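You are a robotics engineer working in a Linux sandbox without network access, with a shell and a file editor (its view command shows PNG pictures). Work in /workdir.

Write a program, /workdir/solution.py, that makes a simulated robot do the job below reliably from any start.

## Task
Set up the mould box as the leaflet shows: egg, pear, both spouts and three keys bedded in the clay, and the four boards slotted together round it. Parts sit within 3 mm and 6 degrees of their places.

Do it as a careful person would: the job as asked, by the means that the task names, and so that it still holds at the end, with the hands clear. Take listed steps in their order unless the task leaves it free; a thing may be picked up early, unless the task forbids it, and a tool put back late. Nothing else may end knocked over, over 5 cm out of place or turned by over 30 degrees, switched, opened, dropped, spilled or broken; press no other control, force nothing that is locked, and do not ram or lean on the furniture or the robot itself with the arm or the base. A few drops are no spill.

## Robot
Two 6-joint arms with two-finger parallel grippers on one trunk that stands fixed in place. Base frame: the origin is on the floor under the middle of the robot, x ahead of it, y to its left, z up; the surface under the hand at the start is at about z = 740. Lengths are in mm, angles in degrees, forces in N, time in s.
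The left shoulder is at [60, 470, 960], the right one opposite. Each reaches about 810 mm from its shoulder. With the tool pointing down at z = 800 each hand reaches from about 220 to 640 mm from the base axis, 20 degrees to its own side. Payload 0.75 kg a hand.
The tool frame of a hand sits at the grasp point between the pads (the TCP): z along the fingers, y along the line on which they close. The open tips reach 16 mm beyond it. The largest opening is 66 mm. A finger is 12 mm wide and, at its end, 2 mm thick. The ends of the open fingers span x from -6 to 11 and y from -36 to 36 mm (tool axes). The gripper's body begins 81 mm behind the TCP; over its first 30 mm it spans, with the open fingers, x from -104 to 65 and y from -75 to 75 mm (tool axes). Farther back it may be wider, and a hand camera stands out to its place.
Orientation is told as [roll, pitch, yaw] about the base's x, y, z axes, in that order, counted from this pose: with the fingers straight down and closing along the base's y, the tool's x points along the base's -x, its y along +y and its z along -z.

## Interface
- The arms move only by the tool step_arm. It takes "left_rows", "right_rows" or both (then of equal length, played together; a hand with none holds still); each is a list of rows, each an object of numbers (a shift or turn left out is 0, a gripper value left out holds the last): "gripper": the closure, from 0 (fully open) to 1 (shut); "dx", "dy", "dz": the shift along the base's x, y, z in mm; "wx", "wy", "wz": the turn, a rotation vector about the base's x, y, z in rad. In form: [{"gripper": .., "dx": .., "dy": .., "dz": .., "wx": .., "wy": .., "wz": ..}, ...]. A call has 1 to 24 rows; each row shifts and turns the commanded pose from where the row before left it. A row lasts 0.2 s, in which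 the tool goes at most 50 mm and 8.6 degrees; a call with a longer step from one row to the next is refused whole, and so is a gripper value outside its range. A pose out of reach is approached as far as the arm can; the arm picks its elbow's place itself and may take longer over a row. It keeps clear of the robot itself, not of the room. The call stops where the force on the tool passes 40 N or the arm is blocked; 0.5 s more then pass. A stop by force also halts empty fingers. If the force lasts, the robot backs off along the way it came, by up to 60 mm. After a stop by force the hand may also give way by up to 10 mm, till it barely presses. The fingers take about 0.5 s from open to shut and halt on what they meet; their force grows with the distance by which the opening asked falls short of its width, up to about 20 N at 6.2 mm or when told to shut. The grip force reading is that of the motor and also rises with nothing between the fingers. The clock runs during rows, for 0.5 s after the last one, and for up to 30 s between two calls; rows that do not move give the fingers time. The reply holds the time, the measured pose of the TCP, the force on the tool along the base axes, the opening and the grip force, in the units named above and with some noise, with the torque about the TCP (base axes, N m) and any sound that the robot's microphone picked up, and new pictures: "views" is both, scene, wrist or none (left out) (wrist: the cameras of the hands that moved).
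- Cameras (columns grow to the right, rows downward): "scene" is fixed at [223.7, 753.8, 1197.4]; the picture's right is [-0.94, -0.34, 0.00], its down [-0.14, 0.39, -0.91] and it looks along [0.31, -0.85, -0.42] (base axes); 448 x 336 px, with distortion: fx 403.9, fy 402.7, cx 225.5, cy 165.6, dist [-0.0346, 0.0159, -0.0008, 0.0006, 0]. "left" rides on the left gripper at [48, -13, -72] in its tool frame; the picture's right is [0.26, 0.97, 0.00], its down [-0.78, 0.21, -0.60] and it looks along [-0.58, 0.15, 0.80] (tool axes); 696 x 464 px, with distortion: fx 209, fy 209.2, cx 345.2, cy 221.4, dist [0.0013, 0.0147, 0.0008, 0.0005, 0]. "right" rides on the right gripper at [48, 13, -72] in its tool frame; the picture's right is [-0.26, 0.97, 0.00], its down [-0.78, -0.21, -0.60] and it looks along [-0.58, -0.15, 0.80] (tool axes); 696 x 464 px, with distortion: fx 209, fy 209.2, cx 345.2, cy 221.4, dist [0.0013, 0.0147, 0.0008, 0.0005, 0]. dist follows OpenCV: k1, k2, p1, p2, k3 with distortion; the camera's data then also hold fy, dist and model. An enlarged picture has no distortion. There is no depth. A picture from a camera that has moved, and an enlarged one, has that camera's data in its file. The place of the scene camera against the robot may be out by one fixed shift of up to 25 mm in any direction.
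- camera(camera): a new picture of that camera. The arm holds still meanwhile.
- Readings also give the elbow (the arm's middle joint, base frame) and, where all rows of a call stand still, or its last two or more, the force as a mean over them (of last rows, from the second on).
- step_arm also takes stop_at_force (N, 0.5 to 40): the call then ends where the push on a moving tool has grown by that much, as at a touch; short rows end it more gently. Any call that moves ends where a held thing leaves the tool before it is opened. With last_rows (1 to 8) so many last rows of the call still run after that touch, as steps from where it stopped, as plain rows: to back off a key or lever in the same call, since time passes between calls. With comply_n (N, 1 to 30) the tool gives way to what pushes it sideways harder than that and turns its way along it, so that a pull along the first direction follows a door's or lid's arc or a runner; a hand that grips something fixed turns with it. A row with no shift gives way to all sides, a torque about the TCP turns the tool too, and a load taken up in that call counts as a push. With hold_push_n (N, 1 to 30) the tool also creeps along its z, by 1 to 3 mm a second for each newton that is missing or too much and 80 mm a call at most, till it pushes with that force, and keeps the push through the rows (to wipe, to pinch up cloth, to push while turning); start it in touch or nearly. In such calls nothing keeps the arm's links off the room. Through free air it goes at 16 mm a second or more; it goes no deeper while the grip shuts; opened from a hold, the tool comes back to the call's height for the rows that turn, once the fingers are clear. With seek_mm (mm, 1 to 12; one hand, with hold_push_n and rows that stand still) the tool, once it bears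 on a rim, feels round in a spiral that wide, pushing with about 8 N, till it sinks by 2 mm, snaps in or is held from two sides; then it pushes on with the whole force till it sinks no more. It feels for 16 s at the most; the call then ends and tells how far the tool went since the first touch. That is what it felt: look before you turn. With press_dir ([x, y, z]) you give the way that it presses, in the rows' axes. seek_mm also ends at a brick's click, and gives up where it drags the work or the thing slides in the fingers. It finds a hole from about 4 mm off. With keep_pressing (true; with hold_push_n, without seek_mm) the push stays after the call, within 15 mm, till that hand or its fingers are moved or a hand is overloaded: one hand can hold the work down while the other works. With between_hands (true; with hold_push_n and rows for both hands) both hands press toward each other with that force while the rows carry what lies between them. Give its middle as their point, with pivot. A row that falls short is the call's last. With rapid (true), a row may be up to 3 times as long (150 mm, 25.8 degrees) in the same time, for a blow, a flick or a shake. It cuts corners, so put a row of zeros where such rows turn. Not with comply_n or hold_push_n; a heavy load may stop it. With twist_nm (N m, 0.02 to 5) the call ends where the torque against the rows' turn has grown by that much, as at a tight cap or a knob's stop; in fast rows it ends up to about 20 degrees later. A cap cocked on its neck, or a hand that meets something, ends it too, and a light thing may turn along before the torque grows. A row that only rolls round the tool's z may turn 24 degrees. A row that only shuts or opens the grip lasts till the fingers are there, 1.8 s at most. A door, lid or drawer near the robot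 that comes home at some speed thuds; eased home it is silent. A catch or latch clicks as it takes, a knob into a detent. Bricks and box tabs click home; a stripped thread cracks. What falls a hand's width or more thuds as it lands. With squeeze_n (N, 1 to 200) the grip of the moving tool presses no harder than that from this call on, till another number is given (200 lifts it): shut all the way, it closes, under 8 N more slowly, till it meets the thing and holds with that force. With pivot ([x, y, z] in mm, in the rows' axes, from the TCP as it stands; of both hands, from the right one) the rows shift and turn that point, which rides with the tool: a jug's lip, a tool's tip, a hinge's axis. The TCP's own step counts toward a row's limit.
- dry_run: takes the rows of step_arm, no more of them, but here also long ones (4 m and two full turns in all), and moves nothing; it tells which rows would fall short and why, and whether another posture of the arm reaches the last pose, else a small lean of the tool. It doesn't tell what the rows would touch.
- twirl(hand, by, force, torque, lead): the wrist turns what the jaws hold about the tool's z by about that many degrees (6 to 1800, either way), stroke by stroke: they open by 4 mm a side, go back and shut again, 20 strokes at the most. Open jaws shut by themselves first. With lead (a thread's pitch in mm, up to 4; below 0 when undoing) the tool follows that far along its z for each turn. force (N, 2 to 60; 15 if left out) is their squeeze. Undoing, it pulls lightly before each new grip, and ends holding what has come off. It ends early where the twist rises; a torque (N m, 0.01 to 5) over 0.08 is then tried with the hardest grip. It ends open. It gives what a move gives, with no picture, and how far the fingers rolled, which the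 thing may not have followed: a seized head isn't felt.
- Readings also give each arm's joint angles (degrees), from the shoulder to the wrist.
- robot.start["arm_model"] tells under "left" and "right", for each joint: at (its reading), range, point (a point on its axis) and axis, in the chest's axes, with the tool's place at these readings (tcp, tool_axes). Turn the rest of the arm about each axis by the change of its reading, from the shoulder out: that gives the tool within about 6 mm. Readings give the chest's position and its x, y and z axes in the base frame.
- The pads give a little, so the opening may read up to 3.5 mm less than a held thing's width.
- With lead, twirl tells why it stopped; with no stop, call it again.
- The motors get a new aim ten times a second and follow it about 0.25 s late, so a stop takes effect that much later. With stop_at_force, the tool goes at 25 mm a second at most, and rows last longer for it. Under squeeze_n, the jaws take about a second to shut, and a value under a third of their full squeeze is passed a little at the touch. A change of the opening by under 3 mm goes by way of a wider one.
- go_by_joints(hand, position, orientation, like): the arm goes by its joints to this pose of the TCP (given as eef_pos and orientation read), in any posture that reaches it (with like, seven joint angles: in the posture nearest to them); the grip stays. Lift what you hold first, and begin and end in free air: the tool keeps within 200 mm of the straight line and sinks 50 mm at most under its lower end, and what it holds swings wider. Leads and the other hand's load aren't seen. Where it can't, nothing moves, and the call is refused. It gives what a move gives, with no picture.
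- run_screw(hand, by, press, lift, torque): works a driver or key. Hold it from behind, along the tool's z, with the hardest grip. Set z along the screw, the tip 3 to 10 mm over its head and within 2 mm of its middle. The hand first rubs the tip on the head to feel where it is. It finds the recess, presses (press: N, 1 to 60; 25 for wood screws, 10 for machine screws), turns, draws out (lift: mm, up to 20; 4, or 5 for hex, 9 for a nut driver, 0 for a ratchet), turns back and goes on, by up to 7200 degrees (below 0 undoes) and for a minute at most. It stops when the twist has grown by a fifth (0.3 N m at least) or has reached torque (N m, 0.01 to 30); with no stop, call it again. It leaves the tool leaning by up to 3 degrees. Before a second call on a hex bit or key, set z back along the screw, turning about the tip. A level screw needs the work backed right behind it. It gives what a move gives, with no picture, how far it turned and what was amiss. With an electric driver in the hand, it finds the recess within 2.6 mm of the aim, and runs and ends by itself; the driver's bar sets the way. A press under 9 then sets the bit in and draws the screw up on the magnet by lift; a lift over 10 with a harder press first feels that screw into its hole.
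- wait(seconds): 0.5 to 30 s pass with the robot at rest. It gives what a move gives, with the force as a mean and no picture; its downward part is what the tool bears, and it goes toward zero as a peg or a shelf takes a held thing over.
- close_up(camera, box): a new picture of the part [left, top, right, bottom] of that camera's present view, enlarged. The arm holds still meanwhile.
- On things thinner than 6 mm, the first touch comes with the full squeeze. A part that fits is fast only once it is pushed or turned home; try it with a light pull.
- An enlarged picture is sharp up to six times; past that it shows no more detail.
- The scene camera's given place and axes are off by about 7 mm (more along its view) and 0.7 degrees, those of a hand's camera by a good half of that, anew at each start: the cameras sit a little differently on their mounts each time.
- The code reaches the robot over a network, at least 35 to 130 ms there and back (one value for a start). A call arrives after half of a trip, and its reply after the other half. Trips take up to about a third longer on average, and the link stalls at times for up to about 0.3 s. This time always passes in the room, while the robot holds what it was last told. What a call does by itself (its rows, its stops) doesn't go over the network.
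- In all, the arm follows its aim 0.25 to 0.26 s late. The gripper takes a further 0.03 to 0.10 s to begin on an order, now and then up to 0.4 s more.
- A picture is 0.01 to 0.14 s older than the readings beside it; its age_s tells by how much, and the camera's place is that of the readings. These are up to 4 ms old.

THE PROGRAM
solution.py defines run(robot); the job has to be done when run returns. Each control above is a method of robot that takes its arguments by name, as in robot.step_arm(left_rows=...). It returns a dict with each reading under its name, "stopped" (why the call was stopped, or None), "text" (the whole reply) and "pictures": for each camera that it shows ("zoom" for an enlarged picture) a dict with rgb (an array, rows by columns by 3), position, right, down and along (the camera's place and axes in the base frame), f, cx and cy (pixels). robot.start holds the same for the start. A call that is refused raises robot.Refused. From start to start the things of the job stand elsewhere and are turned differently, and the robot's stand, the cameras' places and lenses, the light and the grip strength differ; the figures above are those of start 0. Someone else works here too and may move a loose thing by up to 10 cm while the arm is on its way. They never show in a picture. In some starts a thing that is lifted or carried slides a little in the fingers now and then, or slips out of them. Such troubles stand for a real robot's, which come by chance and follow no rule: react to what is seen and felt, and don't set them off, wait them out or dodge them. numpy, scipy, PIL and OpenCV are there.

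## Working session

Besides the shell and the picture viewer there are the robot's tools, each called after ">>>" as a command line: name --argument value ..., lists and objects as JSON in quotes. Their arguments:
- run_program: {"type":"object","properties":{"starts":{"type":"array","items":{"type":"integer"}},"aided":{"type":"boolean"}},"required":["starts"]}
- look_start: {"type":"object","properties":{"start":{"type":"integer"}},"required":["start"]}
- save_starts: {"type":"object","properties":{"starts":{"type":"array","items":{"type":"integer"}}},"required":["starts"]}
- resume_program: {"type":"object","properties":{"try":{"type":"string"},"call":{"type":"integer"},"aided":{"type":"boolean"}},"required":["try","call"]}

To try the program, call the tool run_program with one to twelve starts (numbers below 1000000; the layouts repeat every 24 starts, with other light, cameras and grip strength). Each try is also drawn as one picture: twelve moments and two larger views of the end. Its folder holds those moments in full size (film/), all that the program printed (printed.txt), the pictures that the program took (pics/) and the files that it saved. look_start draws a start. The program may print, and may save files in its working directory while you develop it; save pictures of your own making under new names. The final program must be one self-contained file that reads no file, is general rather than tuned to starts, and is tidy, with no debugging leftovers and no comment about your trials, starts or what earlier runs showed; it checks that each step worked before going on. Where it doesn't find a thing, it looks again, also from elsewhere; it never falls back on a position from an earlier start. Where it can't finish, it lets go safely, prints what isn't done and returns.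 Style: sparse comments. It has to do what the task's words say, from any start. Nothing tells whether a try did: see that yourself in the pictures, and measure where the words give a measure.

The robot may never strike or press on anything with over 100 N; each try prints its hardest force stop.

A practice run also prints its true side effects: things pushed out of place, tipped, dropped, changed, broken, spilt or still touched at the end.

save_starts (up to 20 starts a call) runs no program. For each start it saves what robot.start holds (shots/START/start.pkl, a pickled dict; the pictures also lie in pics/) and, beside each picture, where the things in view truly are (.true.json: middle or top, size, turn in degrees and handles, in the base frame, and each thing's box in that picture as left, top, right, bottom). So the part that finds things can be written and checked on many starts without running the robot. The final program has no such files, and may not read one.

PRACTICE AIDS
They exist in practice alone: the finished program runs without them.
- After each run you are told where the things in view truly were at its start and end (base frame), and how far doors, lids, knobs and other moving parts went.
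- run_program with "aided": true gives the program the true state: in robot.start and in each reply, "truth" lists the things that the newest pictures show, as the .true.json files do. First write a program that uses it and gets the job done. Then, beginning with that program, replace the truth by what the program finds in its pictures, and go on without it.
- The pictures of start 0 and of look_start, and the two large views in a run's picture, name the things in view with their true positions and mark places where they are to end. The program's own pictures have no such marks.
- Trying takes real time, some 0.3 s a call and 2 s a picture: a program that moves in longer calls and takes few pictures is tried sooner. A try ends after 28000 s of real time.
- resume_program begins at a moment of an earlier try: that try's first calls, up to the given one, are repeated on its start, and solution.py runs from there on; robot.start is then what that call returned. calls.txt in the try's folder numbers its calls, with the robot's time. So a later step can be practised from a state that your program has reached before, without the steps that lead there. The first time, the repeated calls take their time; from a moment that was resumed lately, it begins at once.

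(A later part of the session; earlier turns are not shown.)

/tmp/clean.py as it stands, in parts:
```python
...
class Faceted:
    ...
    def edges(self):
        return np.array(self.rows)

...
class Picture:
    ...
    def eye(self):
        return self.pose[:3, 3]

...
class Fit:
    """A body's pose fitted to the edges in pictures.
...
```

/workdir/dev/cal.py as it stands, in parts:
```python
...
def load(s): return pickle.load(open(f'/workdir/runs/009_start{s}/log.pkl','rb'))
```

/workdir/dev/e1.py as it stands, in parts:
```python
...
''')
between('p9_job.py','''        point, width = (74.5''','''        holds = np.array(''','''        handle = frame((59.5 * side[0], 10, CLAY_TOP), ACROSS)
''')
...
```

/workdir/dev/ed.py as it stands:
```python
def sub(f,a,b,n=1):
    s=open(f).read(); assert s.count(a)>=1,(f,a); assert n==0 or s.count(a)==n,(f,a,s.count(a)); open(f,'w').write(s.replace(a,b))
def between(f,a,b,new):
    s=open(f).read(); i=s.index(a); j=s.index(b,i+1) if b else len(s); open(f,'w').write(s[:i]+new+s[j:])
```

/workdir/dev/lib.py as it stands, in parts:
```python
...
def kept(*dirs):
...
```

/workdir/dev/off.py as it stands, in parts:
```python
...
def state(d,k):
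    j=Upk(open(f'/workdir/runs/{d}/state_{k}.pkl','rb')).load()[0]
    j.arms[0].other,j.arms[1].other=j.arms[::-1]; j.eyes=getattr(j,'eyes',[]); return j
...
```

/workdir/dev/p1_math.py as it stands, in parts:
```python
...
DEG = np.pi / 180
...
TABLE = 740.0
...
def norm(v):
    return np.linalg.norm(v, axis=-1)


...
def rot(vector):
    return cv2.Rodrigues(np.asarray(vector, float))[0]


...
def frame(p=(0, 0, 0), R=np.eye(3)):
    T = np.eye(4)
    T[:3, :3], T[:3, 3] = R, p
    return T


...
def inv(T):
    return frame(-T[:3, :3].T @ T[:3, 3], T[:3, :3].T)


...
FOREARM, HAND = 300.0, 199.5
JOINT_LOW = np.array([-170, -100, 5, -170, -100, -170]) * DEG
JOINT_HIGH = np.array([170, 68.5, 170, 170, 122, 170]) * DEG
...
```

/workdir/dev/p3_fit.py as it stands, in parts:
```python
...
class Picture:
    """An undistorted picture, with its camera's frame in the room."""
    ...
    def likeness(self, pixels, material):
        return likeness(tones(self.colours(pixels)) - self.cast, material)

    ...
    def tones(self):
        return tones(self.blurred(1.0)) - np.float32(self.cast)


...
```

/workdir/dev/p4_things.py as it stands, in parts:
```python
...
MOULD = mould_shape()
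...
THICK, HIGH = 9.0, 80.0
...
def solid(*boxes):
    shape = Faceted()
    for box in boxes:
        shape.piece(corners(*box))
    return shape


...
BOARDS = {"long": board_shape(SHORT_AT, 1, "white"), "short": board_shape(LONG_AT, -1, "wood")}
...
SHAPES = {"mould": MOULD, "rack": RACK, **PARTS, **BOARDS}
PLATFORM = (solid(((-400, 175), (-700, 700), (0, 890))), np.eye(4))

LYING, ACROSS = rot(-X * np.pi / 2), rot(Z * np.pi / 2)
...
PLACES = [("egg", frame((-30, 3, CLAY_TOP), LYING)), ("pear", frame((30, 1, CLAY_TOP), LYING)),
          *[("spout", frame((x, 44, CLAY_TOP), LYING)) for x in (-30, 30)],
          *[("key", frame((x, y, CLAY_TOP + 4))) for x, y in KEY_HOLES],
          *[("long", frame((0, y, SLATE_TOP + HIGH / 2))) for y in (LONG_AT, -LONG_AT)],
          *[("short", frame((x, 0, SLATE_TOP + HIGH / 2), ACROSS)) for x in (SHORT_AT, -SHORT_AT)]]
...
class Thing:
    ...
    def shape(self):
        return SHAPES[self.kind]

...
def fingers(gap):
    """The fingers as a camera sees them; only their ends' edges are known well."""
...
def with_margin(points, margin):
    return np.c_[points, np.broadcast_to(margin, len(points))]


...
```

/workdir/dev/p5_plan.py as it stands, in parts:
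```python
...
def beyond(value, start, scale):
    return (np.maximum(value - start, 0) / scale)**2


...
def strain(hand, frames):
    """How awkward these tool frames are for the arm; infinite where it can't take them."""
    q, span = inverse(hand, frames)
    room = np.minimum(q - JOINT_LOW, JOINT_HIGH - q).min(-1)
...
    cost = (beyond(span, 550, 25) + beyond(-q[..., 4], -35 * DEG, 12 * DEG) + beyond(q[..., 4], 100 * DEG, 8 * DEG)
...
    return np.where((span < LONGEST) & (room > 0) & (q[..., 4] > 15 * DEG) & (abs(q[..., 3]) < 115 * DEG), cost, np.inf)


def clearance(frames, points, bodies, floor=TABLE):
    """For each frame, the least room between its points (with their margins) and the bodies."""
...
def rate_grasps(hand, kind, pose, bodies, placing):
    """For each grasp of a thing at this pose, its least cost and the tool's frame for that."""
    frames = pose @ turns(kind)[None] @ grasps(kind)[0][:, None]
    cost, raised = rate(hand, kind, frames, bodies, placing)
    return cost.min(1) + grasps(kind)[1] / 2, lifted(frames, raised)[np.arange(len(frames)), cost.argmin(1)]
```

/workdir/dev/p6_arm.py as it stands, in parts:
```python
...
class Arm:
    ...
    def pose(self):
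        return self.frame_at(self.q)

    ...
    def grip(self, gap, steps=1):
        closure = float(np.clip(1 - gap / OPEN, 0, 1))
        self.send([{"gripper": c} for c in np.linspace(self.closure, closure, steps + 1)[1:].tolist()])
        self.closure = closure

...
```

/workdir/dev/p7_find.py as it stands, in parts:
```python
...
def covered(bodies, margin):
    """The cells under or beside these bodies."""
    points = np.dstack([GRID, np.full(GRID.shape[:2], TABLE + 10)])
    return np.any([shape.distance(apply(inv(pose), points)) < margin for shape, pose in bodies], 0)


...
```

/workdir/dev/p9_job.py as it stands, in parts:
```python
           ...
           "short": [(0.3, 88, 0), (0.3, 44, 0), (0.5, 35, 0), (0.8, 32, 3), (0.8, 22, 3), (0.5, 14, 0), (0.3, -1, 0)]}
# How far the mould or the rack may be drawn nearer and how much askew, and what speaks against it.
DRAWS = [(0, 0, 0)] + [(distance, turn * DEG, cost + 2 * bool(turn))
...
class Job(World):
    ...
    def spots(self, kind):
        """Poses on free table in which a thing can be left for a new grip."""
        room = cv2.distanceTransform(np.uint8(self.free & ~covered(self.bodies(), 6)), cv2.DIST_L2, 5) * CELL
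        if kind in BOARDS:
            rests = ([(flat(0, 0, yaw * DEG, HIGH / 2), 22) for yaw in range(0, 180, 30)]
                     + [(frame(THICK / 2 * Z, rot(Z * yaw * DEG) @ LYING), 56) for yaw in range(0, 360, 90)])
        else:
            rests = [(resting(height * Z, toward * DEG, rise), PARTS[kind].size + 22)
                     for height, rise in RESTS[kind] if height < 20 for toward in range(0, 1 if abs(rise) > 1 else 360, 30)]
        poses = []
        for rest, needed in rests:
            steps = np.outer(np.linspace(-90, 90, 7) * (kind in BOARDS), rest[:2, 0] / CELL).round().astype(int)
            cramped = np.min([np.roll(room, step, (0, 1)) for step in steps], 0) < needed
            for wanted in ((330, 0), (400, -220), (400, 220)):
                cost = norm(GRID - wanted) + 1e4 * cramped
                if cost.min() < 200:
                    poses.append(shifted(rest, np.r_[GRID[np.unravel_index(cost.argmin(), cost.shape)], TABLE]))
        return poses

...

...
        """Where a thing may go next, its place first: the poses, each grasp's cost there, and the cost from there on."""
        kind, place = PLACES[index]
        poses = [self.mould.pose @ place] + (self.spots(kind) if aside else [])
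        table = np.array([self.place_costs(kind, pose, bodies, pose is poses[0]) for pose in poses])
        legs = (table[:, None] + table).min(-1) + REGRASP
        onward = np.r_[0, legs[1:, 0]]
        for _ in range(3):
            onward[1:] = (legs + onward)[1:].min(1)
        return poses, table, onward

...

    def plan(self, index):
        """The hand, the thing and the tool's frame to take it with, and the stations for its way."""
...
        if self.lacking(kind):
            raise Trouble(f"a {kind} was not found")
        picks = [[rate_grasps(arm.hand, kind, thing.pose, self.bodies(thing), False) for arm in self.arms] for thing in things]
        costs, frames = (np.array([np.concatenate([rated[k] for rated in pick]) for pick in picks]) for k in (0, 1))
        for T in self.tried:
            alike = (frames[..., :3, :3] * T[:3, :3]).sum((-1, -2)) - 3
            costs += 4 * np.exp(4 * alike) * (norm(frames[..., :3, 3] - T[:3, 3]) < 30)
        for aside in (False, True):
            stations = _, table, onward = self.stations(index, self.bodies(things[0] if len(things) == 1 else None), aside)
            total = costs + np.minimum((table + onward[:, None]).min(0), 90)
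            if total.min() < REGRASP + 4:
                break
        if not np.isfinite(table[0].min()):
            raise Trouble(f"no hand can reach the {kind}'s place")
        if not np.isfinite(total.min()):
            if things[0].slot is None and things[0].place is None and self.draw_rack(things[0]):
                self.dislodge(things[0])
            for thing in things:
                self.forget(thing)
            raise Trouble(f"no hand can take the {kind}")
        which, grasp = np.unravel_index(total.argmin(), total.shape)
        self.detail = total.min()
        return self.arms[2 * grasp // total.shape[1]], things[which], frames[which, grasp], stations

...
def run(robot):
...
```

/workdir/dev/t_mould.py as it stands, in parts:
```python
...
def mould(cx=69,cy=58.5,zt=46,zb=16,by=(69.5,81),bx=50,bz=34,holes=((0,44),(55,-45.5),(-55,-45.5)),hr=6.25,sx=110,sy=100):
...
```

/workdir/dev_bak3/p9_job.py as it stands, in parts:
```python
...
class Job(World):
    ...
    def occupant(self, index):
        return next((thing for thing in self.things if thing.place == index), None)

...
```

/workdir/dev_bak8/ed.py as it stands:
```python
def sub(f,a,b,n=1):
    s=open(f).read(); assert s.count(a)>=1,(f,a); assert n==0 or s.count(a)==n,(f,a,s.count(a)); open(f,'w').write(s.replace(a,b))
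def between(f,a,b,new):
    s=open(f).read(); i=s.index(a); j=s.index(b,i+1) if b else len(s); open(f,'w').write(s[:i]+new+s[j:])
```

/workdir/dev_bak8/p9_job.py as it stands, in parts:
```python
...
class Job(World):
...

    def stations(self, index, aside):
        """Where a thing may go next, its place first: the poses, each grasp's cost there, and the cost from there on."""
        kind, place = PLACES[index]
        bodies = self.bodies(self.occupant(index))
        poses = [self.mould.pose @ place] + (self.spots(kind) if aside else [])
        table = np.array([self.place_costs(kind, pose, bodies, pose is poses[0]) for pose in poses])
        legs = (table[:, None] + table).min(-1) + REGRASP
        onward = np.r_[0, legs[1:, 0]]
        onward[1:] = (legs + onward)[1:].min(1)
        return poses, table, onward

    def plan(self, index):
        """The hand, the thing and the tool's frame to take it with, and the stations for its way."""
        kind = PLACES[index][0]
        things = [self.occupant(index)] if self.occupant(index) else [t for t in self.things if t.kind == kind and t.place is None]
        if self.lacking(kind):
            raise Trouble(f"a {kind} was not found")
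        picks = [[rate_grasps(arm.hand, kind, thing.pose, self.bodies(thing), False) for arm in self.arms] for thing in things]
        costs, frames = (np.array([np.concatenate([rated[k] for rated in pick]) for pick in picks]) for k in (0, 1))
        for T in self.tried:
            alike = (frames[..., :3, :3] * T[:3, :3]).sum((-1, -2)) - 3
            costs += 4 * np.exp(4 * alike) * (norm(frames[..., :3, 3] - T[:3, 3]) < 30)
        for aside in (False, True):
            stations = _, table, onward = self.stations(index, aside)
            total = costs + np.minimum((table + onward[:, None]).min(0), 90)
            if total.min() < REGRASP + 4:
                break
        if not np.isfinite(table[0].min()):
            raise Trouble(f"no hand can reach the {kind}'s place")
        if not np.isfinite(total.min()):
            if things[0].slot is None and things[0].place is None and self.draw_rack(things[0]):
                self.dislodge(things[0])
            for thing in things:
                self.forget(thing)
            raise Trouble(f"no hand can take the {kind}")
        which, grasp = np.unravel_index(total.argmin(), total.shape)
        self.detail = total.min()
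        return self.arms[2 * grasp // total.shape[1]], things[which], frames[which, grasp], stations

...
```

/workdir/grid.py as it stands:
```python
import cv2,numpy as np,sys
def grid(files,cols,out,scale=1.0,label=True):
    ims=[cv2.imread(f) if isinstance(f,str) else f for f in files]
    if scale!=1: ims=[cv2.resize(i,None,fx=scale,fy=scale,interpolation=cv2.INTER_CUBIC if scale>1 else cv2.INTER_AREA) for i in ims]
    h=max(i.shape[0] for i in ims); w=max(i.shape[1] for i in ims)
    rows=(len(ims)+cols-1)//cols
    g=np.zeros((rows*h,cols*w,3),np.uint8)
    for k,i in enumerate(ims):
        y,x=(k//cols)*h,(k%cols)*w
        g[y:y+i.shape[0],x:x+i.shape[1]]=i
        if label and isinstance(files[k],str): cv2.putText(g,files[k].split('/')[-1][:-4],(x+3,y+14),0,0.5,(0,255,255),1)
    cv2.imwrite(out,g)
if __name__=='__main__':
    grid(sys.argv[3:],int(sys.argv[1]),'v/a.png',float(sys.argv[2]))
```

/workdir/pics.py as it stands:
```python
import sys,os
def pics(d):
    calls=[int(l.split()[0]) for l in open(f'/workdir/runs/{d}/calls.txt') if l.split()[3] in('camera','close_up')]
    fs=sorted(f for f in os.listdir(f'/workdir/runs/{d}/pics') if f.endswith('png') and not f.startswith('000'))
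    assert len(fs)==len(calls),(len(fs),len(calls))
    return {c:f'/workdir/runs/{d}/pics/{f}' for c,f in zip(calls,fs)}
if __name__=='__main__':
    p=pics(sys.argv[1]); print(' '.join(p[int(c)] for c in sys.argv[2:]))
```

```bash
cd /workdir; cp -r dev dev_bak8; cd dev; cat > /tmp/e.py <<'E'
from ed import *
sub('p9_job.py','''    def stations(self, index, aside):
        """Where a thing may go next, its place first: the poses, each grasp's cost there, and the cost from there on."""
        kind, place = PLACES[index]
        bodies = self.bodies(self.occupant(index))
''','''    def stations(self, index, bodies, aside):
        """Where a thing may go next, its place first: the poses, each grasp's cost there, and the cost from there on."""
        kind, place = PLACES[index]
''')
sub('p9_job.py','''        onward[1:] = (legs + onward)[1:].min(1)
        return poses, table, onward
''','''        for _ in range(3):
            onward[1:] = (legs + onward)[1:].min(1)
        return poses, table, onward

    def candidates(self, index):
        """The things that may go to a place; one that is in it or has fallen on the mould comes first."""
        loose = [t for t in self.things if t.kind == PLACES[index][0] and t.place is None]
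        fallen = [t for t in loose if t.slot is None and abs((inv(self.mould.pose) @ t.pose)[:2, 3]).max() < 105 + t.shape.size / 2]
        return [self.occupant(index)] if self.occupant(index) else fallen[:1] or loose
''')
sub('p9_job.py','''        kind = PLACES[index][0]
        things = [self.occupant(index)] if self.occupant(index) else [t for t in self.things if t.kind == kind and t.place is None]
''','''        kind, things = PLACES[index][0], self.candidates(index)
''')
sub('p9_job.py','''self.stations(index, aside)''','''self.stations(index, self.bodies(things[0] if len(things) == 1 else None), aside)''')
sub('p5_plan.py','''    room = np.minimum(q - JOINT_LOW, JOINT_HIGH - q).min(-1)
    cost = (beyond(span, 550, 25) + beyond(-q[..., 4], -35 * DEG, 12 * DEG) + beyond(q[..., 4], 100 * DEG, 8 * DEG)
            + beyond(abs(q[..., 3]), 60 * DEG, 30 * DEG) + beyond(-room, -12 * DEG, 7 * DEG))
''','''    room = np.minimum(q - JOINT_LOW, JOINT_HIGH - q).min(-1)
    off_platform = norm(np.maximum((frames @ [0, 0, -HAND, 1])[..., [0, 2]] - PLATFORM[0].tips.max(0)[[0, 2]], 0))
    cost = (beyond(span, 550, 25) + beyond(-q[..., 4], -35 * DEG, 12 * DEG) + beyond(q[..., 4], 100 * DEG, 8 * DEG)
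            + beyond(abs(q[..., 3]), 60 * DEG, 30 * DEG) + beyond(-room, -12 * DEG, 7 * DEG) + beyond(-off_platform, -90, 18))
''')
E
PYTHONPATH=. python3 /tmp/e.py; cat > t_chain2.py <<'E'
from off import *
import sys,time,glob
np.set_printoptions(precision=0, suppress=True, linewidth=220)
print(BOARDS['short'].size,PLATFORM[0].tips.max(0))
rng=np.random.default_rng(0)
tot=[]
for d in ['041_start165','041_start166','041_start162','040_start150','040_start151','040_start153','040_start156','038_start142','038_start149']:
  for index in (8,10):
    j=state(d,index); kind=PLACES[index][0]
    th=[t for t in j.things if t.kind==kind and t.place is None][0]; j.things.remove(th); j.free|=covered([th.body],10)
    t0=time.time(); poses,table,onward=j.stations(index,j.bodies(),True); dt=time.time()-t0
    res=[]
    while len(res)<10:
        p=j.rack.pose[:2,3]+rng.uniform(-170,170,2)
        P=frame([*p,TABLE+THICK/2],rot(Z*rng.uniform(0,6.3))@LYING)
        if clearance(P[None],with_margin(SHAPES[kind].edges[::3,:3],0),j.bodies(),0)[0]<3 or p[0]>640: continue
        c=np.concatenate([rate_grasps(a.hand,kind,P,j.bodies(),False)[0] for a in j.arms])
        res.append((c+(table+onward[:,None]).min(0)).min() if np.isfinite(c.min()) else -1)
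    tot+=res
    print(d,kind,len(poses),'%.1fs'%dt,np.array(res))
tot=np.array(tot); print('nopick',(tot<0).mean(),'inf',(tot>200).mean(),'median',np.median(tot[(tot>0)&(tot<200)]))
E
python3 t_chain2.py
```

```text
Traceback (most recent call last):
  File "/workdir/dev/t_chain2.py", line 4, in <module>
    print(BOARDS['short'].size,PLATFORM[0].tips.max(0))
                               ^^^^^^^^^^^^^^^^^^^^
AttributeError: 'list' object has no attribute 'max'
```

```bash
cd /workdir/dev; cat > /tmp/e.py <<'E'
from ed import *
sub('p5_plan.py','PLATFORM[0].tips.max(0)[[0, 2]]','PLATFORM_EDGE')
sub('p4_things.py','''PLATFORM = (solid(((-400, 175), (-700, 700), (0, 890))), np.eye(4))''','''PLATFORM_EDGE = (175, 890)
PLATFORM = (solid(((-400, PLATFORM_EDGE[0]), (-700, 700), (0, PLATFORM_EDGE[1]))), np.eye(4))''')
sub('t_chain2.py',',PLATFORM[0].tips.max(0)','')
E
PYTHONPATH=. python3 /tmp/e.py; time python3 t_chain2.py
```

```text
93.14639016086453
041_start165 long 25 2.2s [30. 29. -1. 27. 26. 31. -1. 29. 29. 26.]
041_start165 short 25 2.2s [55. 37. 35. 34. 62. 54. 37. 54. 35. 54.]
041_start166 long 25 2.2s [inf 34. 26. 53. 32. 53. 26. 36. 53. 32.]
041_start166 short 25 2.3s [60. 41. 60. 63. 37. 60. 60. 39. 38. 43.]
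041_start162 long 29 2.0s [32. 54. 26. 26. 54. 31. 27. 33. 32. 54.]
041_start162 short 29 2.0s [50. 34. 50. 32. 64. 37. 50. 35. 34. 50.]
040_start150 long 29 2.2s [27. 44. 44. 28. 26. 27. 26. 27. 30. 26.]
040_start150 short 29 2.2s [36. 38. 35. 53. 35. 39. 53. 36. 36. 56.]
040_start151 long 23 1.8s [71. 48. 30. 49. 72. 52. 35. 30. 52. 71.]
040_start151 short 26 1.9s [37. 53. 53. 53. 53. 33. 37. 37. 33. 38.]
040_start153 long 27 2.1s [33. 28. 29. 27. 30. 45. 32. 45. 27. 28.]
040_start153 short 29 2.2s [33. 37. 32. 31. 33. 31. 31. 49. 49. 34.]
040_start156 long 25 2.0s [35. 33. 52. 34. 51. 49. 33. 58. 50. 34.]
040_start156 short 25 2.1s [33. 33. 31. -1. 44. 31. 31. 49. 32. 33.]
038_start142 long 25 2.0s [66. inf 27. inf 30. 77. inf 77. 76. 31.]
038_start142 short 25 2.1s [37. 44. 39. 60. 40. 61. 37. 39. 60. 40.]
038_start149 long 27 2.1s [45. 61. 46. 34. 28. 45. 45. 46. 28. 27.]
038_start149 short 27 2.1s [34. 31. 50. 33. 51. 37. 31. 51. 31. 51.]
nopick 0.016666666666666666 inf 0.022222222222222223 median 36.906527666397025
real	0m40.616s
user	0m40.944s
sys	0m0.390s
```

```bash
cd /workdir/dev; cp p9_job.py /tmp/p9.bak; sed -i 's/for wanted in ((330, 0), (400, -220), (400, 220)):/for wanted in ((330, 0), (400, -220), (400, 220), (420, -420), (420, 420)):/' p9_job.py; time python3 t_chain2.py; grep -n "GRID\b" p*.py | head -4
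```

```text
93.14639016086453
041_start165 long 45 3.3s [28. 26. -1. 27. 26. 31. -1. 26. 26. 26.]
041_start165 short 45 3.2s [52. 36. 35. 34. 59. 52. 36. 52. 34. 52.]
041_start166 long 45 3.2s [46. 33. 26. 45. 31. 45. 26. 36. 45. 31.]
041_start166 short 45 3.4s [54. 38. 54. 46. 36. 54. 54. 36. 36. 38.]
041_start162 long 49 3.1s [30. 45. 26. 26. 45. 31. 27. 33. 32. 44.]
041_start162 short 49 3.1s [49. 32. 49. 32. 57. 34. 49. 32. 32. 49.]
040_start150 long 49 3.2s [27. 44. 44. 28. 26. 27. 26. 27. 30. 26.]
040_start150 short 49 3.3s [35. 37. 34. 52. 35. 38. 52. 35. 35. 54.]
040_start151 long 43 2.8s [53. 47. 29. 49. 54. 51. 35. 29. 51. 53.]
040_start151 short 46 3.0s [37. 51. 51. 51. 51. 33. 37. 37. 33. 37.]
040_start153 long 47 3.1s [31. 28. 29. 27. 30. 45. 31. 45. 27. 28.]
040_start153 short 49 3.2s [33. 37. 32. 31. 33. 31. 31. 49. 49. 33.]
040_start156 long 45 3.2s [35. 33. 52. 34. 49. 49. 33. 56. 50. 34.]
040_start156 short 45 3.2s [33. 33. 31. -1. 44. 31. 31. 49. 32. 33.]
038_start142 long 45 3.0s [53. 55. 27. 45. 30. 46. 51. 46. 45. 31.]
038_start142 short 45 3.1s [37. 42. 39. 53. 40. 54. 37. 39. 53. 40.]
038_start149 long 47 3.0s [45. 54. 45. 33. 27. 45. 45. 33. 27. 27.]
038_start149 short 47 4.4s [32. 31. 49. 33. 49. 33. 31. 49. 31. 49.]
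nopick 0.016666666666666666 inf 0.0 median 35.742255468909214
p7_find.py:6:GRID = np.stack(np.meshgrid(np.arange(170, 830, CELL), np.arange(-640, 640, CELL), indexing="ij"), -1)
p7_find.py:22:    points = np.dstack([GRID, np.full(GRID.shape[:2], TABLE + height)])
p7_find.py:31:    points = np.dstack([GRID, np.full(GRID.shape[:2], TABLE + 10)])
p7_find.py:50:        matches.append((score.max(), yaw, GRID[np.unravel_index(score.argmax(), score.shape)]))
real	1m0.920s
user	0m59.606s
sys	0m0.156s
```

```bash
cd /workdir/dev; cp /tmp/p9.bak p9_job.py; cat > /tmp/e.py <<'E'
from ed import *
sub('p9_job.py','''            for wanted in ((330, 0), (400, -220), (400, 220)):''','''            for wanted in SPOTS[:5 if kind in BOARDS else 3]:''')
sub('p9_job.py','''# How far the mould or the rack may''','''# About where a thing is left for a new grip.
SPOTS = ((330, 0), (400, -220), (400, 220), (420, -420), (420, 420))
# How far the mould or the rack may''')
E
PYTHONPATH=. python3 /tmp/e.py; cd ..; ./L 041_start162 "TROUBLE|INJECT|hunt|plan |disl|slid|rack" 560 830 200 | tail -42; sed -n '/^def swarm/,$p' dev/p7_find.py
```

```text
565 959 === plan 9 short left cost 0.00 1 at [498.4 316.2 824. ] lean 0 to 0 camx 72
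575 982 INJECT drop short at [450.4 194. 915.5] from mould 9 20
578 986 TROUBLE injected
582 990 hunt first short
623 1081 hunt first short
626 1085 hunt short 2 0.90 1538.11 [407. 225. 757.] y [0.04, 0.1, 0.99] z [-0.95, 0.3, 0.0] truth [[413.0, 219.0, 754.0], 90), [595.0, 287.0, 788.0], 0)]
626 1085 === plan 9 short left cost 0.35 1 at [587.8 292.2 824. ] lean 0 to 0 camx -108
670 1176 slide left at [484.5 229.7 769.4] lean 0 to 98 camx -90 to [434.2 227.8 771. ] gap 0.00
676 1185 slid ([1.5, 1.8, -1. ], [3.8, -3.2, -1.9]) ([0.6, 0.1, -0.5], [3.8, -2.8, -3. ]) ([0.2, 0.8, 0.4], [3.4, -1.9, -2.3]) ([0.7, -0.3, 0.5], [4.4, -2.5, -1.5]) ([1.7, 0.1, 0.9], [3.9, -2.1, -1.4]
679 1189 dislodged short True
679 1189 TROUBLE no hand can take the short
685 1196 hunt first short
688 1199 hunt short 2 0.94 1377.73 [390.4 219.6 757.2] y [-0.07, -0.12, -0.99] z [-0.98, 0.2, 0.05] truth [[398.0, 217.0, 754.0], 90), [326.0, 47.0, 798.0], 1)]
693 1218 slide left at [463. 166.9 769.5] lean 15 to -92 camx -136 to [425.7 197.8 771.4] gap 0.00
699 1227 slid ([0.4, -0.9, -1.5], [3.5, -3.2, -2.8]) ([-0.4, -0.3, 0.2], [4.3, -3.3, -1.5]) ([-1.2, -0.6, 0.6], [4.2, -3. , -2.2]) ([-0.3, 0.1, 0.4], [4.3, -3.7, -1.9]) ([0.3, 0.1, 1.7], [2.4, -2.5, -
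702 1232 dislodged short True
702 1232 TROUBLE no hand can take the short
708 1238 hunt first short
711 1241 hunt short 2 0.94 1404.93 [381.3 227. 757.2] y [0.0, -0.11, -0.99] z [-0.98, 0.18, -0.02] truth [[390.0, 222.0, 754.0], 91), [326.0, 47.0, 798.0], 1)]
717 1260 slide left at [444.3 207.4 769.8] lean 0 to 160 camx -105 to [398.6 223.7 771.2] gap 0.00
723 1269 slid ([1.7, 0.5, -0.7], [4.5, -2.3, -2.2]) ([0.8, 1.3, 0.1], [3.1, -2.5, -2.7]) ([1.4, 0.7, 0.9], [3.8, -2.7, -1.4]) ([1.3, 0.7, 1. ], [3. , -1.8, -2.1]) ([1.2, -0.5, 0.9], [4.2, -1. , -1.3])
726 1274 dislodged short True
726 1274 TROUBLE no hand can take the short
732 1280 hunt first short
735 1285 hunt short 2 0.94 1579.01 [350.2 226.8 757.6] y [0.0, 0.13, 0.99] z [-1.0, 0.04, -0.0] truth [[362.0, 224.0, 754.0], 90), [326.0, 47.0, 798.0], 1)]
735 1285 === plan 10 short left cost 96.22 27 at [378.3 303.2 761.7] lean 7 to -92 camx 178
743 1305 TROUBLE the short can't be put down as it is held
745 1310 INJECT drop short at [366.6 273.2 831.7] from mould 5 9
748 1313 TROUBLE injected
786 1392 TROUBLE a short was not found
823 1477 hunt first short
826 1481 hunt short 2 0.91 1647.30 [365.1 275.2 748.1] y [-0.0, -0.0, 1.0] z [-1.0, 0.03, -0.0] truth [[374.0, 269.0, 744.0], 90), [326.0, 47.0, 798.0], 1)]
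826 1481 === plan 10 short left cost 96.00 27 at [392.5 350.6 762.1] lean 0 to 8 camx 178
def swarm(views, kind, bodies, bare, count, last=None):
    """Likely poses of a thing that lies anyhow: guesses are shaken till they cover its colour in all views."""
    shape, rng = SHAPES[kind], np.random.default_rng(len(views))
    tips = np.array(shape.tips)
    inner = rng.uniform(tips.min(0), tips.max(0), (400, 3))
    inner, maps = inner[shape.distance(inner) < 0][:70], [evidence(view, shape, bodies, bare) for view in views]

    def merit(R, p):
        total = 0
        for view, (found, _) in zip(views, maps):
            pixels = np.float32(view.project(inner @ R.transpose(0, 2, 1) + p[:, None]).clip(-99, 9999) / 3)
            area = abs((unit(p - view.eye) * R[:, :, 1]).sum(1)) + 0.15 if kind in BOARDS else 1
            mean = cv2.remap(found, pixels, None, cv2.INTER_LINEAR, borderValue=-0.1).mean(1)
            total = total + area * np.maximum(mean, 0.25 * mean)
        return total if last is None else total / (1 + (norm(p[:, :2] - last[:2, 3]) / 300)**2 * (total > 0))

    def settled(R, p):
        low = -(R[:, 2] @ tips.T).min(1)
        return R, np.c_[p[:, :2], np.clip(p[:, 2], TABLE + low, TABLE + low + 100)]

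    seeds = np.concatenate([view.on_level(pixels[found > 0.3], TABLE + 110 * rng.random((found > 0.3).sum())**2)
                            for view, (found, pixels) in zip(views, maps)])
    if not len(seeds):
        return []
    R = Rotation.random(6000, random_state=rng).as_matrix()
    R, p = settled(R, rng.choice(seeds, len(R)) - np.einsum("nij,nj->ni", R, rng.choice(inner, len(R))) * 0.7)
    keep = np.argsort(-merit(R, p))[:120]
    for shake in np.geomspace(0.4, 0.02, 28):
        noise = shake * rng.normal(size=(2, len(keep), 9, 3)) * (np.arange(9) > 0)[:, None]
        R, p = settled(Rotation.from_rotvec(noise[0].reshape(-1, 3)).as_matrix() @ np.repeat(R[keep], 9, 0),
                       np.repeat(p[keep], 9, 0) + 0.5 * shape.size * noise[1].reshape(-1, 3))
        scores = merit(R, p)
        keep = scores.reshape(-1, 9).argmax(1) + 9 * np.arange(len(keep))
    poses = []
    for i in sorted(keep[scores[keep] > 0.08 * len(views)], key=lambda i: -scores[i]):
        pose = frame(p[i], R[i])
        if len(poses) < count and all(stride(nearest_turn(kind, pose, other), other, 0.3 * shape.size, 25 * DEG) > 1 for other in poses):
            poses.append(pose)
    return poses


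def fit_fallen(views, kind, bodies, bare, last):
    """The best fit of a thing that lies anyhow. The views don't quite agree, so each is asked for its support alone."""
    shape, blockers = SHAPES[kind], [(body, lifted(pose, -1.5)) for body, pose in bodies]
    guesses = [last] + [pose @ frame(R=rot(X * turn)) for pose in swarm(views, kind, bodies, bare, 6) for turn in (0, np.pi)]
    sigma = [8, 8, 8, 0.12, 0.08, 0.08] if kind in BOARDS else [4, 4, 4, 0.35, 0.35, 1e-3]
    fits = [Fit(views, shape, guess, sigma, 16 if kind in BOARDS else 8, blockers) for guess in guesses]
    fits = [fit for fit in fits if fit.seen > 2.5 * len(views) * shape.size and apply(fit.pose, shape.tips)[:, 2].min() > TABLE - 9
            and all(norm(fit.pose[:3, 3] - pose[:3, 3]) > 12 for body, pose in bodies if body is shape)]
    for fit in fits:
        alone = [Fit([view], shape, fit.pose, [2, 2, 2, 0.01, 0.01, 0.01], 5, blockers) for view in views]
        fit.support = np.average([each.support for each in alone], weights=[each.seen + 1 for each in alone])
    return max(fits, key=lambda fit: fit.support, default=None)


@functools.cache
def attitudes():
    return np.array([hand_axes(yaw * DEG, lean * DEG, toward * DEG) for yaw in range(-180, 180, 15)
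                     for lean in (0, 15, 28, 40) for toward in (range(-90, 91, 30) if lean else [0])])


def viewpoints(arm, point, distance, bodies, slant=0.15):
    """Tool frames from which the hand's camera has the point in clear view, with their costs."""
    sight = unit([-slant, -np.sign(arm.mount[1, 3]) * 0.12 * np.hypot(slant, 1), 1])
    frames = np.tile(np.eye(4), (len(attitudes()), 1, 1))
    frames[:, :3, :3], frames[:, :3, 3] = attitudes(), point - attitudes() @ (arm.mount[:3, 3] + distance * sight)
    cost = strain(arm.hand, frames) + beyond(np.arccos(-attitudes()[:, 2] @ sight), slant - 0.15, 35 * DEG)
    live = np.isfinite(cost) & (frames[:, 0, 3] < 690)
    frames, cost = frames[live], cost[live]
    clear = clearance(frames, np.r_[HOUSING_POINTS, finger_points(OPEN)], bodies) > 30
    return frames[clear], cost[clear]
```

```bash
cd /workdir; sed -n '748,764p' runs/041_start162/calls.txt | tr '\n' ';'; echo; sed -n '/^def evidence/,/^def swarm/p' dev/p7_find.py; sed -n '1,36p' dev/p7_find.py; python3 - <<'E'
from pics import pics
p=pics('041_start162'); print([ (c,f[-14:]) for c,f in p.items() if 748<c<765])
import subprocess; subprocess.run(['python3','grid.py','2','1.0']+[f for c,f in p.items() if 748<c<765][:4])
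E
```

```text
748 1312.7 s step_arm;749 1315.2 s step_arm;750 1316.0 s go_by_joints;751 1316.0 s camera;752 1320.2 s step_arm;753 1320.3 s camera;754 1325.5 s step_arm;755 1325.6 s camera;756 1328.8 s step_arm;757 1329.6 s go_by_joints;758 1329.7 s camera;759 1332.4 s step_arm;760 1332.4 s camera;761 1335.0 s step_arm;762 1335.1 s camera;763 1337.1 s step_arm;764 1337.1 s camera;
def evidence(view, shape, bodies, bare):
    """How much each third pixel speaks for a thing of this shape's colour that wasn't there before."""
    material = MATERIALS[shape.material]
    like = likeness(view.tones[::3, ::3], material)
    pixels = np.stack(np.meshgrid(*[np.arange(0, size, 3) for size in view.size]), -1)

    def behind(bodies, grow):
        return hidden(view.eye, view.on_level(pixels, TABLE).reshape(-1, 3), bodies, grow).reshape(like.shape)

    def over(cells, height):
        at = (view.on_level(pixels, TABLE + height)[..., :2] - GRID[0, 0]).clip(-1e4, 1e4) / CELL
        return cv2.remap(cells, np.float32(at[..., ::-1]), None, cv2.INTER_NEAREST) > 0

    known, brightness = behind(bodies, 2), view.tones[::3, ::3, 2]
    mould = [body for body in bodies if body[0] is MOULD]
    alike = [body for body in bodies if body[0].material == shape.material or body[0] is PLATFORM[0]]
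    slate = behind(mould, 5) & (like > 0.5)
    if material == "white" and slate.any():
        like[slate] *= np.clip((brightness[slate] / np.percentile(brightness[slate], 45) - 1.12) / 0.2, 0, 1)
    if material == "wood":
        alike += [(solid(*BATTENS), pose) for _, pose in mould]
    cells = cv2.morphologyEx(np.uint8(bare), cv2.MORPH_CLOSE, np.ones((5, 5) if material == "wood" else (35, 35)), borderValue=0)
    cells = cv2.erode(cells & (bare | (GRID[..., 0] < 680)), np.ones((5, 5)))
    found = np.where(known, np.clip(2 * like - 1, -0.3, 0.6 if material == "wood" else 1), 2 * like - 1)
    found = np.where(over(cells, 0) & over(cells, 16) & over(cells, 32), found, np.minimum(found, 0))
    found[behind(view.blockers, 2) | behind(alike, 4)] = 0
    return np.float32(found), pixels


def swarm(views, kind, bodies, bare, count, last=None):


# -------------------------------------------------------------- finding things

CELL = 4.0
GRID = np.stack(np.meshgrid(np.arange(170, 830, CELL), np.arange(-640, 640, CELL), indexing="ij"), -1)
# Seen from above: material, level, and patches (x from, to, y from, to, weight).
MOULD_PATTERN = [("clay", CLAY_TOP, [(-CLAY_X, CLAY_X, -CLAY_Y, CLAY_Y, 2.0), (-100, 100, -90, 90, -1.6)]),
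                 ("slate", SLATE_TOP, [(-110, 110, -100, 100, 0.8), (-75, 75, -70, 70, -0.4)])]
BLOCK_PATTERN = [("wood", 16, [(-75, 75, -20, 20, 2.2), (-90, 90, -35, 35, -2.0)])]


def rack_pattern(slots):
    boards = [(material, 80, [(-80, 80, pose[1, 3] - 9, pose[1, 3] + 9, 2 / (len(slots) + 1) * (1 if kind == own else -0.8))
                              for kind, pose in (RACKED[slot] for slot in slots)])
              for material, own in (("white", "long"), ("wood", "short")) if slots]
    return boards + [("wood", 20, [(-40, 40, -88, 88, 0.7), (-60, 60, -115, 115, -0.6)])]


def from_above(view, material, height):
    """How much each cell at this height looks like the material, and whether the view shows it."""
    points = np.dstack([GRID, np.full(GRID.shape[:2], TABLE + height)])
    pixels = view.project(points)
    shown = view.inside(pixels) & (norm(points - view.eye) < 2.6 * (view.eye[2] - TABLE))
    shown[shown] = ~hidden(view.eye, points[shown], view.blockers, 1.5)
    return view.likeness(pixels, material) * shown, shown


def covered(bodies, margin):
    """The cells under or beside these bodies."""
    points = np.dstack([GRID, np.full(GRID.shape[:2], TABLE + 10)])
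    return np.any([shape.distance(apply(inv(pose), points)) < margin for shape, pose in bodies], 0)


def match_pattern(views, pattern, count):
    """The flat poses at which the pattern matches best."""
[(751, 's/810_left.png'), (753, 's/812_left.png'), (755, 's/815_left.png'), (758, '/818_right.png'), (760, 's/820_left.png'), (762, '/822_right.png'), (764, 's/824_left.png')]
```

View /workdir/v/a.png

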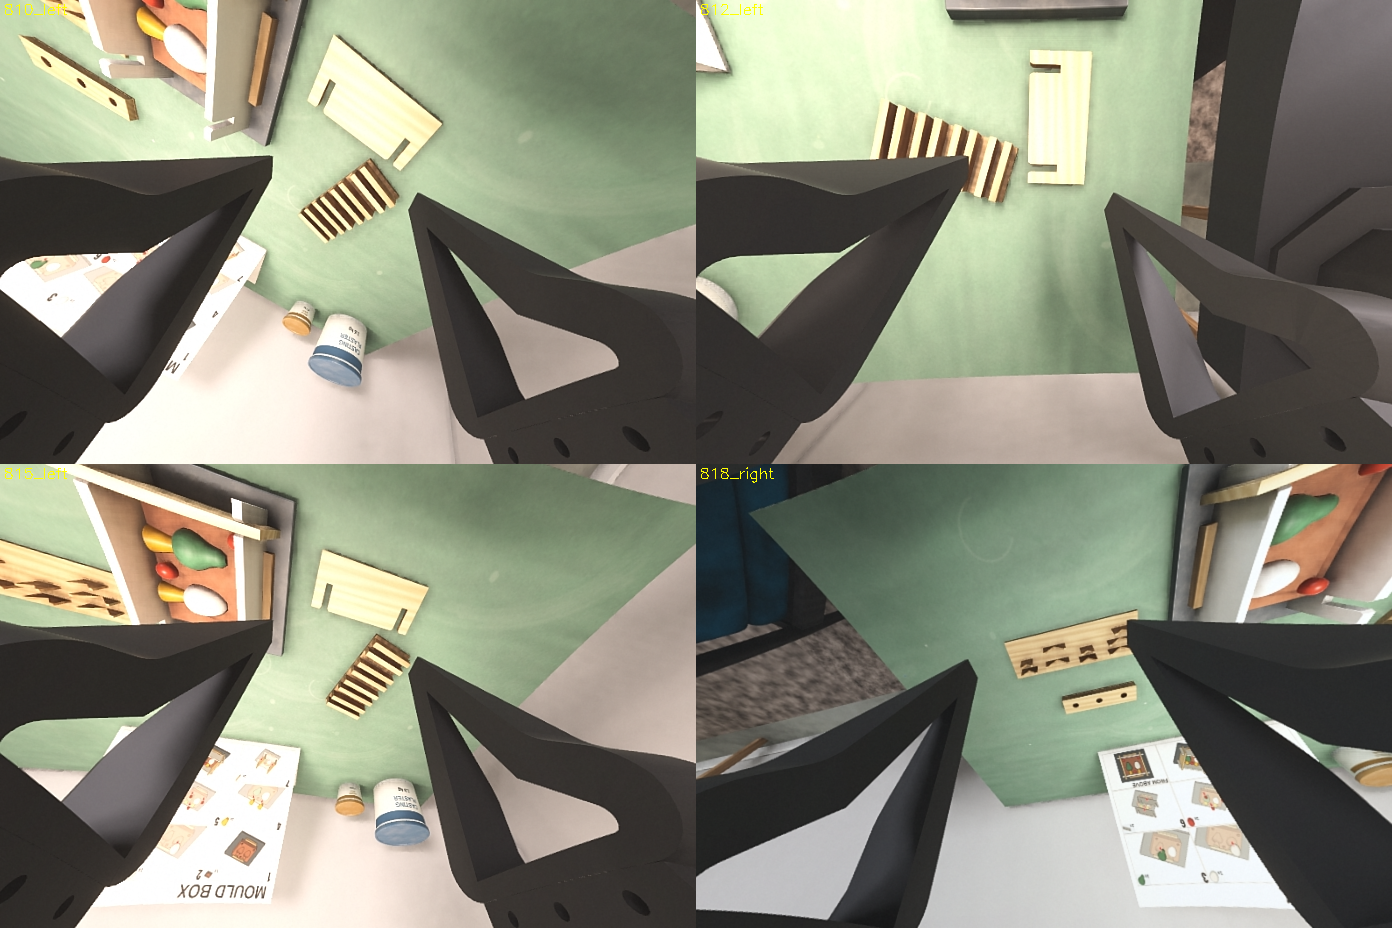

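```bash
cd /workdir/dev; cat p2a_colour.py; sed -n '/^class Picture/,/^class Fit/p' p3_fit.py | head -60; cat > t_pale.py <<'E'
from off import *
from PIL import Image
j=state('041_start162',10)
for f,pts in (('810_left',[(370,90),(400,130),(340,60)]),('812_left',[(364,100),(350,150),(380,70)]),('815_left',[(370,120),(340,100),(400,140)])):
    rgb=np.array(Image.open(f'/workdir/runs/041_start162/pics/{f}.png').convert('RGB'))
    d=json.load(open(f'/workdir/runs/041_start162/pics/{f}.json')) if 0 else None
    P=Picture(dict(rgb=rgb,f=209,cx=345,cy=221),np.eye(4),j.arms[0].cast)
    for x,y in pts: print(f,rgb[y,x],P.tones[y,x].round(2),{m:round(float(likeness(P.tones[y:y+1,x:x+1],m)[0,0]),2) for m in ('wood','white','table','yellow')})
print(j.arms[0].cast)
E
python3 t_pale.py
```

```text
# ------------------------------------------------------------------ colours

# For warmth, greenness and brightness: from, to, and how softly the range ends.
COLOURS = {
    "clay": ((0.36, 0.85, 0.1), (-0.3, -0.02, 0.05), (30, 999, 12)),
    "wood": ((0.27, 0.72, 0.08), (0.02, 0.28, 0.05), (35, 999, 12)),
    "slate": ((-0.09, 0.09, 0.06), (-0.12, 0.07, 0.06), (45, 999, 15)),
    "white": ((-0.13, 0.17, 0.06), (-0.08, 0.15, 0.06), (85, 999, 20)),
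    "red": ((0.6, 9, 0.15), (-9, -0.42, 0.08), (35, 999, 12)),
    "yellow": ((0.88, 9, 0.12), (0.32, 9, 0.08), (45, 999, 15)),
    "green": ((-0.18, 0.2, 0.1), (0.54, 9, 0.07), (22, 999, 10)),
    "table": ((-0.08, 0.1, 0.06), (0.22, 0.43, 0.05), (35, 999, 12)),
    "black": ((-0.2, 0.25, 0.1), (-0.2, 0.14, 0.08), (0, 85, 25)),
}
MATERIALS, NEUTRAL = list(COLOURS), ("slate", "white", "black")


def tones(rgb):
    """Warmth and greenness, which shade and exposure hardly change, and brightness."""
    r, g, b = np.moveaxis(np.log(np.maximum(rgb, 0) + 8) + 0.2 * (rgb / 255)**4, -1, 0)
    return np.stack([r - b, 2 * g - r - b, rgb.max(-1)], -1)


def colour_cast(rgb):
    """A camera's cast, from the green table top in its picture."""
    found = tones(cv2.blur(np.float32(rgb), (5, 5))[::3, ::3].reshape(-1, 3))
    table = found[(found[:, 1] > 0.22) & (found[:, 1] < 0.5) & (abs(found[:, 0]) < 0.3) & (found[:, 2] > 70)]
    if len(table) < 300:
        return np.zeros(3)
    return np.array([np.median(table[:, 0]), 0.7 * (np.percentile(table[:, 1], 70) - 0.36), 0])


def likeness(found, material):
    """How well tones suit a material, allowing for how colours fade in deep shade and in glare."""
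    low, high, soft = np.float32(COLOURS[material]).T
    if material == "yellow":
        found = found + np.clip((found[..., 2:] - 245) / 8, 0, 1) * np.float32([0.35, -0.03, 0])
    if material not in NEUTRAL:
        fading = np.minimum(1 + (42 / (found[..., 2:] + 1))**3, 3.5)
        found = np.concatenate([found[..., :2] * fading, found[..., 2:]], -1)
    return (1 + ((np.maximum(np.maximum(low - found, found - high), 0) / soft)**2).sum(-1))**-1.5
class Picture:
    """An undistorted picture, with its camera's frame in the room."""

    def __init__(self, data, pose, cast):
        rgb = np.ascontiguousarray(data["rgb"], np.uint8)
        self.focal = np.array([data["f"], data.get("fy", data["f"])], float)
        self.centre = np.array([data["cx"], data["cy"]], float)
        if data.get("dist") is not None:
            K = np.array([[self.focal[0], 0, self.centre[0]], [0, self.focal[1], self.centre[1]], [0, 0, 1]])
            maps = cv2.initUndistortRectifyMap(K, np.array(data["dist"], float), None, K, rgb.shape[1::-1], cv2.CV_32FC1)
            rgb = cv2.remap(rgb, *maps, cv2.INTER_CUBIC, borderMode=cv2.BORDER_REPLICATE)
        self.rgb, self.pose, self.size = rgb, pose, np.array(rgb.shape[1::-1])
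        self.cast, self.blockers = cast, []

    @property
    def eye(self):
        return self.pose[:3, 3]

    def project(self, points):
        p = apply(inv(self.pose), points)
        return p[..., :2] / np.maximum(p[..., 2:], 1e-3) * self.focal + self.centre

    def rays(self, pixels):
        xy = (np.asarray(pixels, float) - self.centre) / self.focal
        return unit(np.concatenate([xy, np.ones_like(xy[..., :1])], -1)) @ self.pose[:3, :3].T

    def on_level(self, pixels, z):
        rays = self.rays(pixels)
        return self.eye + rays * ((z - self.eye[2]) / np.minimum(rays[..., 2], -1e-3))[..., None]

    def inside(self, pixels, margin=2):
        return ((pixels >= margin) & (pixels < self.size - margin)).all(-1)

    @functools.lru_cache(maxsize=8)
    def blurred(self, blur):
        return cv2.GaussianBlur(np.float32(self.rgb), (0, 0), blur)

    def colours(self, pixels, blur=0.7):
        blur = round(blur * 2) / 2 if blur > 1 else 0.7
        pixels = np.clip(pixels, -1e4, 1e4).astype(np.float32)
        grid = pixels if pixels.ndim == 3 else pixels[:, None]
        found = cv2.remap(self.blurred(blur), grid, None, cv2.INTER_LINEAR, borderMode=cv2.BORDER_REPLICATE)
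        return found.reshape(pixels.shape[:-1] + (3,))

    def likeness(self, pixels, material):
        return likeness(tones(self.colours(pixels)) - self.cast, material)

    @property
    @functools.lru_cache(maxsize=3)
    def tones(self):
        return tones(self.blurred(1.0)) - np.float32(self.cast)


def hidden(eye, points, bodies, grow=0.0):
    """Which points lie behind one of these (shape, pose) bodies."""
    covered = np.zeros(len(points), bool)
    for shape, pose in bodies:
        back = inv(pose)
        start, rays = apply(back, eye), (points - eye) @ back[:3, :3].T
        for planes in shape.pieces:
810_left [255 255 234] [  0.03   0.13 254.34] {'wood': 0.03, 'white': 1.0, 'table': 0.1, 'yellow': 0.01}
810_left [255 255 220] [  0.13   0.23 254.97] {'wood': 0.11, 'white': 0.23, 'table': 0.78, 'yellow': 0.02}
810_left [254 254 210] [  0.17   0.26 254.54] {'wood': 0.23, 'white': 0.1, 'table': 0.3, 'yellow': 0.03}
812_left [255 255 230] [  0.06   0.16 254.93] {'wood': 0.04, 'white': 0.97, 'table': 0.25, 'yellow': 0.01}
812_left [255 255 223] [  0.09   0.19 254.56] {'wood': 0.06, 'white': 0.62, 'table': 0.59, 'yellow': 0.01}
812_left [255 255 208] [  0.19   0.3  254.85] {'wood': 0.35, 'white': 0.05, 'table': 0.15, 'yellow': 0.04}
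815_left [255 251 204] [  0.22   0.27 254.77] {'wood': 0.64, 'white': 0.07, 'table': 0.08, 'yellow': 0.04}
815_left [254 254 209] [  0.19   0.27 254.48] {'wood': 0.34, 'white': 0.09, 'table': 0.18, 'yellow': 0.03}
815_left [255 254 205] [  0.23   0.28 254.98] {'wood': 0.76, 'white': 0.05, 'table': 0.07, 'yellow': 0.05}
[0.12 0.02 0.  ]
```

```bash
cd /workdir/dev; cat > /tmp/e.py <<'E'
from ed import *
sub('p2a_colour.py','''    if material == "yellow":
        found = found + np.clip((found[..., 2:] - 245) / 8, 0, 1) * np.float32([0.35, -0.03, 0])
''','''    if material in GLARE:
        found = found + np.clip((found[..., 2:] - 245) / 8, 0, 1) * np.float32(GLARE[material])
''')
sub('p2a_colour.py','''("slate", "white", "black")
''','''("slate", "white", "black")
GLARE = {"yellow": (0.35, -0.03, 0), "wood": (0.16, -0.07, 0)}
''')
E
PYTHONPATH=. python3 /tmp/e.py; python3 t_pale.py; cat > t_glare2.py <<'E'
from off import *
import glob
rows=[]
for d in sorted(glob.glob('/workdir/runs/04[01]_start*')):
    try: K=pickle.load(open(d+'/kept.pkl','rb'))
    except Exception: continue
    K=[k for k in K if k[1]=='short']
    for what,kind,n,views,pose,mould,things in K[::3][:4]:
        Ps=[]
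        for png,focal,centre,vp,cast,gap,tl,arms in views:
            P=Picture(dict(rgb=cv2.imdecode(png,1),f=focal[0],fy=focal[1],cx=centre[0],cy=centre[1]),vp,cast)
            P.blockers=[(fingers(g),T) for T,g in arms]+([(fingers(gap),tl)] if gap is not None else [])
            Ps.append(P)
        others=[(MOULD,mould)]+[(SHAPES[k],p) for k,p,pl in things if norm(p[:3,3]-pose[:3,3])>15]
        out=[]
        for g in ((0,0,0),(0.16,-0.07,0)):
            GLARE['wood']=g
            f=Fit(Ps,SHAPES[kind],pose,[1.5,.5,1.5,.012,.02,.012],5,others); out.append(f)
        rows.append((out[0].support,out[1].support,norm(out[0].pose[:3,3]-out[1].pose[:3,3])))
rows=np.array(rows); print(len(rows),rows.mean(0).round(3),'min gain',(rows[:,1]-rows[:,0]).min().round(3),'max gain',(rows[:,1]-rows[:,0]).max().round(3),'max move',np.sort(rows[:,2])[-4:].round(2))
E
time python3 t_glare2.py
```

```text
810_left [255 255 234] [  0.03   0.13 254.34] {'wood': 0.33, 'white': 1.0, 'table': 0.1, 'yellow': 0.01}
810_left [255 255 220] [  0.13   0.23 254.97] {'wood': 1.0, 'white': 0.23, 'table': 0.78, 'yellow': 0.02}
810_left [254 254 210] [  0.17   0.26 254.54] {'wood': 1.0, 'white': 0.1, 'table': 0.3, 'yellow': 0.03}
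812_left [255 255 230] [  0.06   0.16 254.93] {'wood': 0.59, 'white': 0.97, 'table': 0.25, 'yellow': 0.01}
812_left [255 255 223] [  0.09   0.19 254.56] {'wood': 0.89, 'white': 0.62, 'table': 0.59, 'yellow': 0.01}
812_left [255 255 208] [  0.19   0.3  254.85] {'wood': 1.0, 'white': 0.05, 'table': 0.15, 'yellow': 0.04}
815_left [255 251 204] [  0.22   0.27 254.77] {'wood': 1.0, 'white': 0.07, 'table': 0.08, 'yellow': 0.04}
815_left [254 254 209] [  0.19   0.27 254.48] {'wood': 1.0, 'white': 0.09, 'table': 0.18, 'yellow': 0.03}
815_left [255 254 205] [  0.23   0.28 254.98] {'wood': 1.0, 'white': 0.05, 'table': 0.07, 'yellow': 0.05}
[0.12 0.02 0.  ]
69 [0.84 0.84 0.  ] min gain -0.0 max gain 0.042 max move [0.02 0.02 0.02 0.07]
real	0m7.468s
user	0m6.605s
sys	0m0.655s
```

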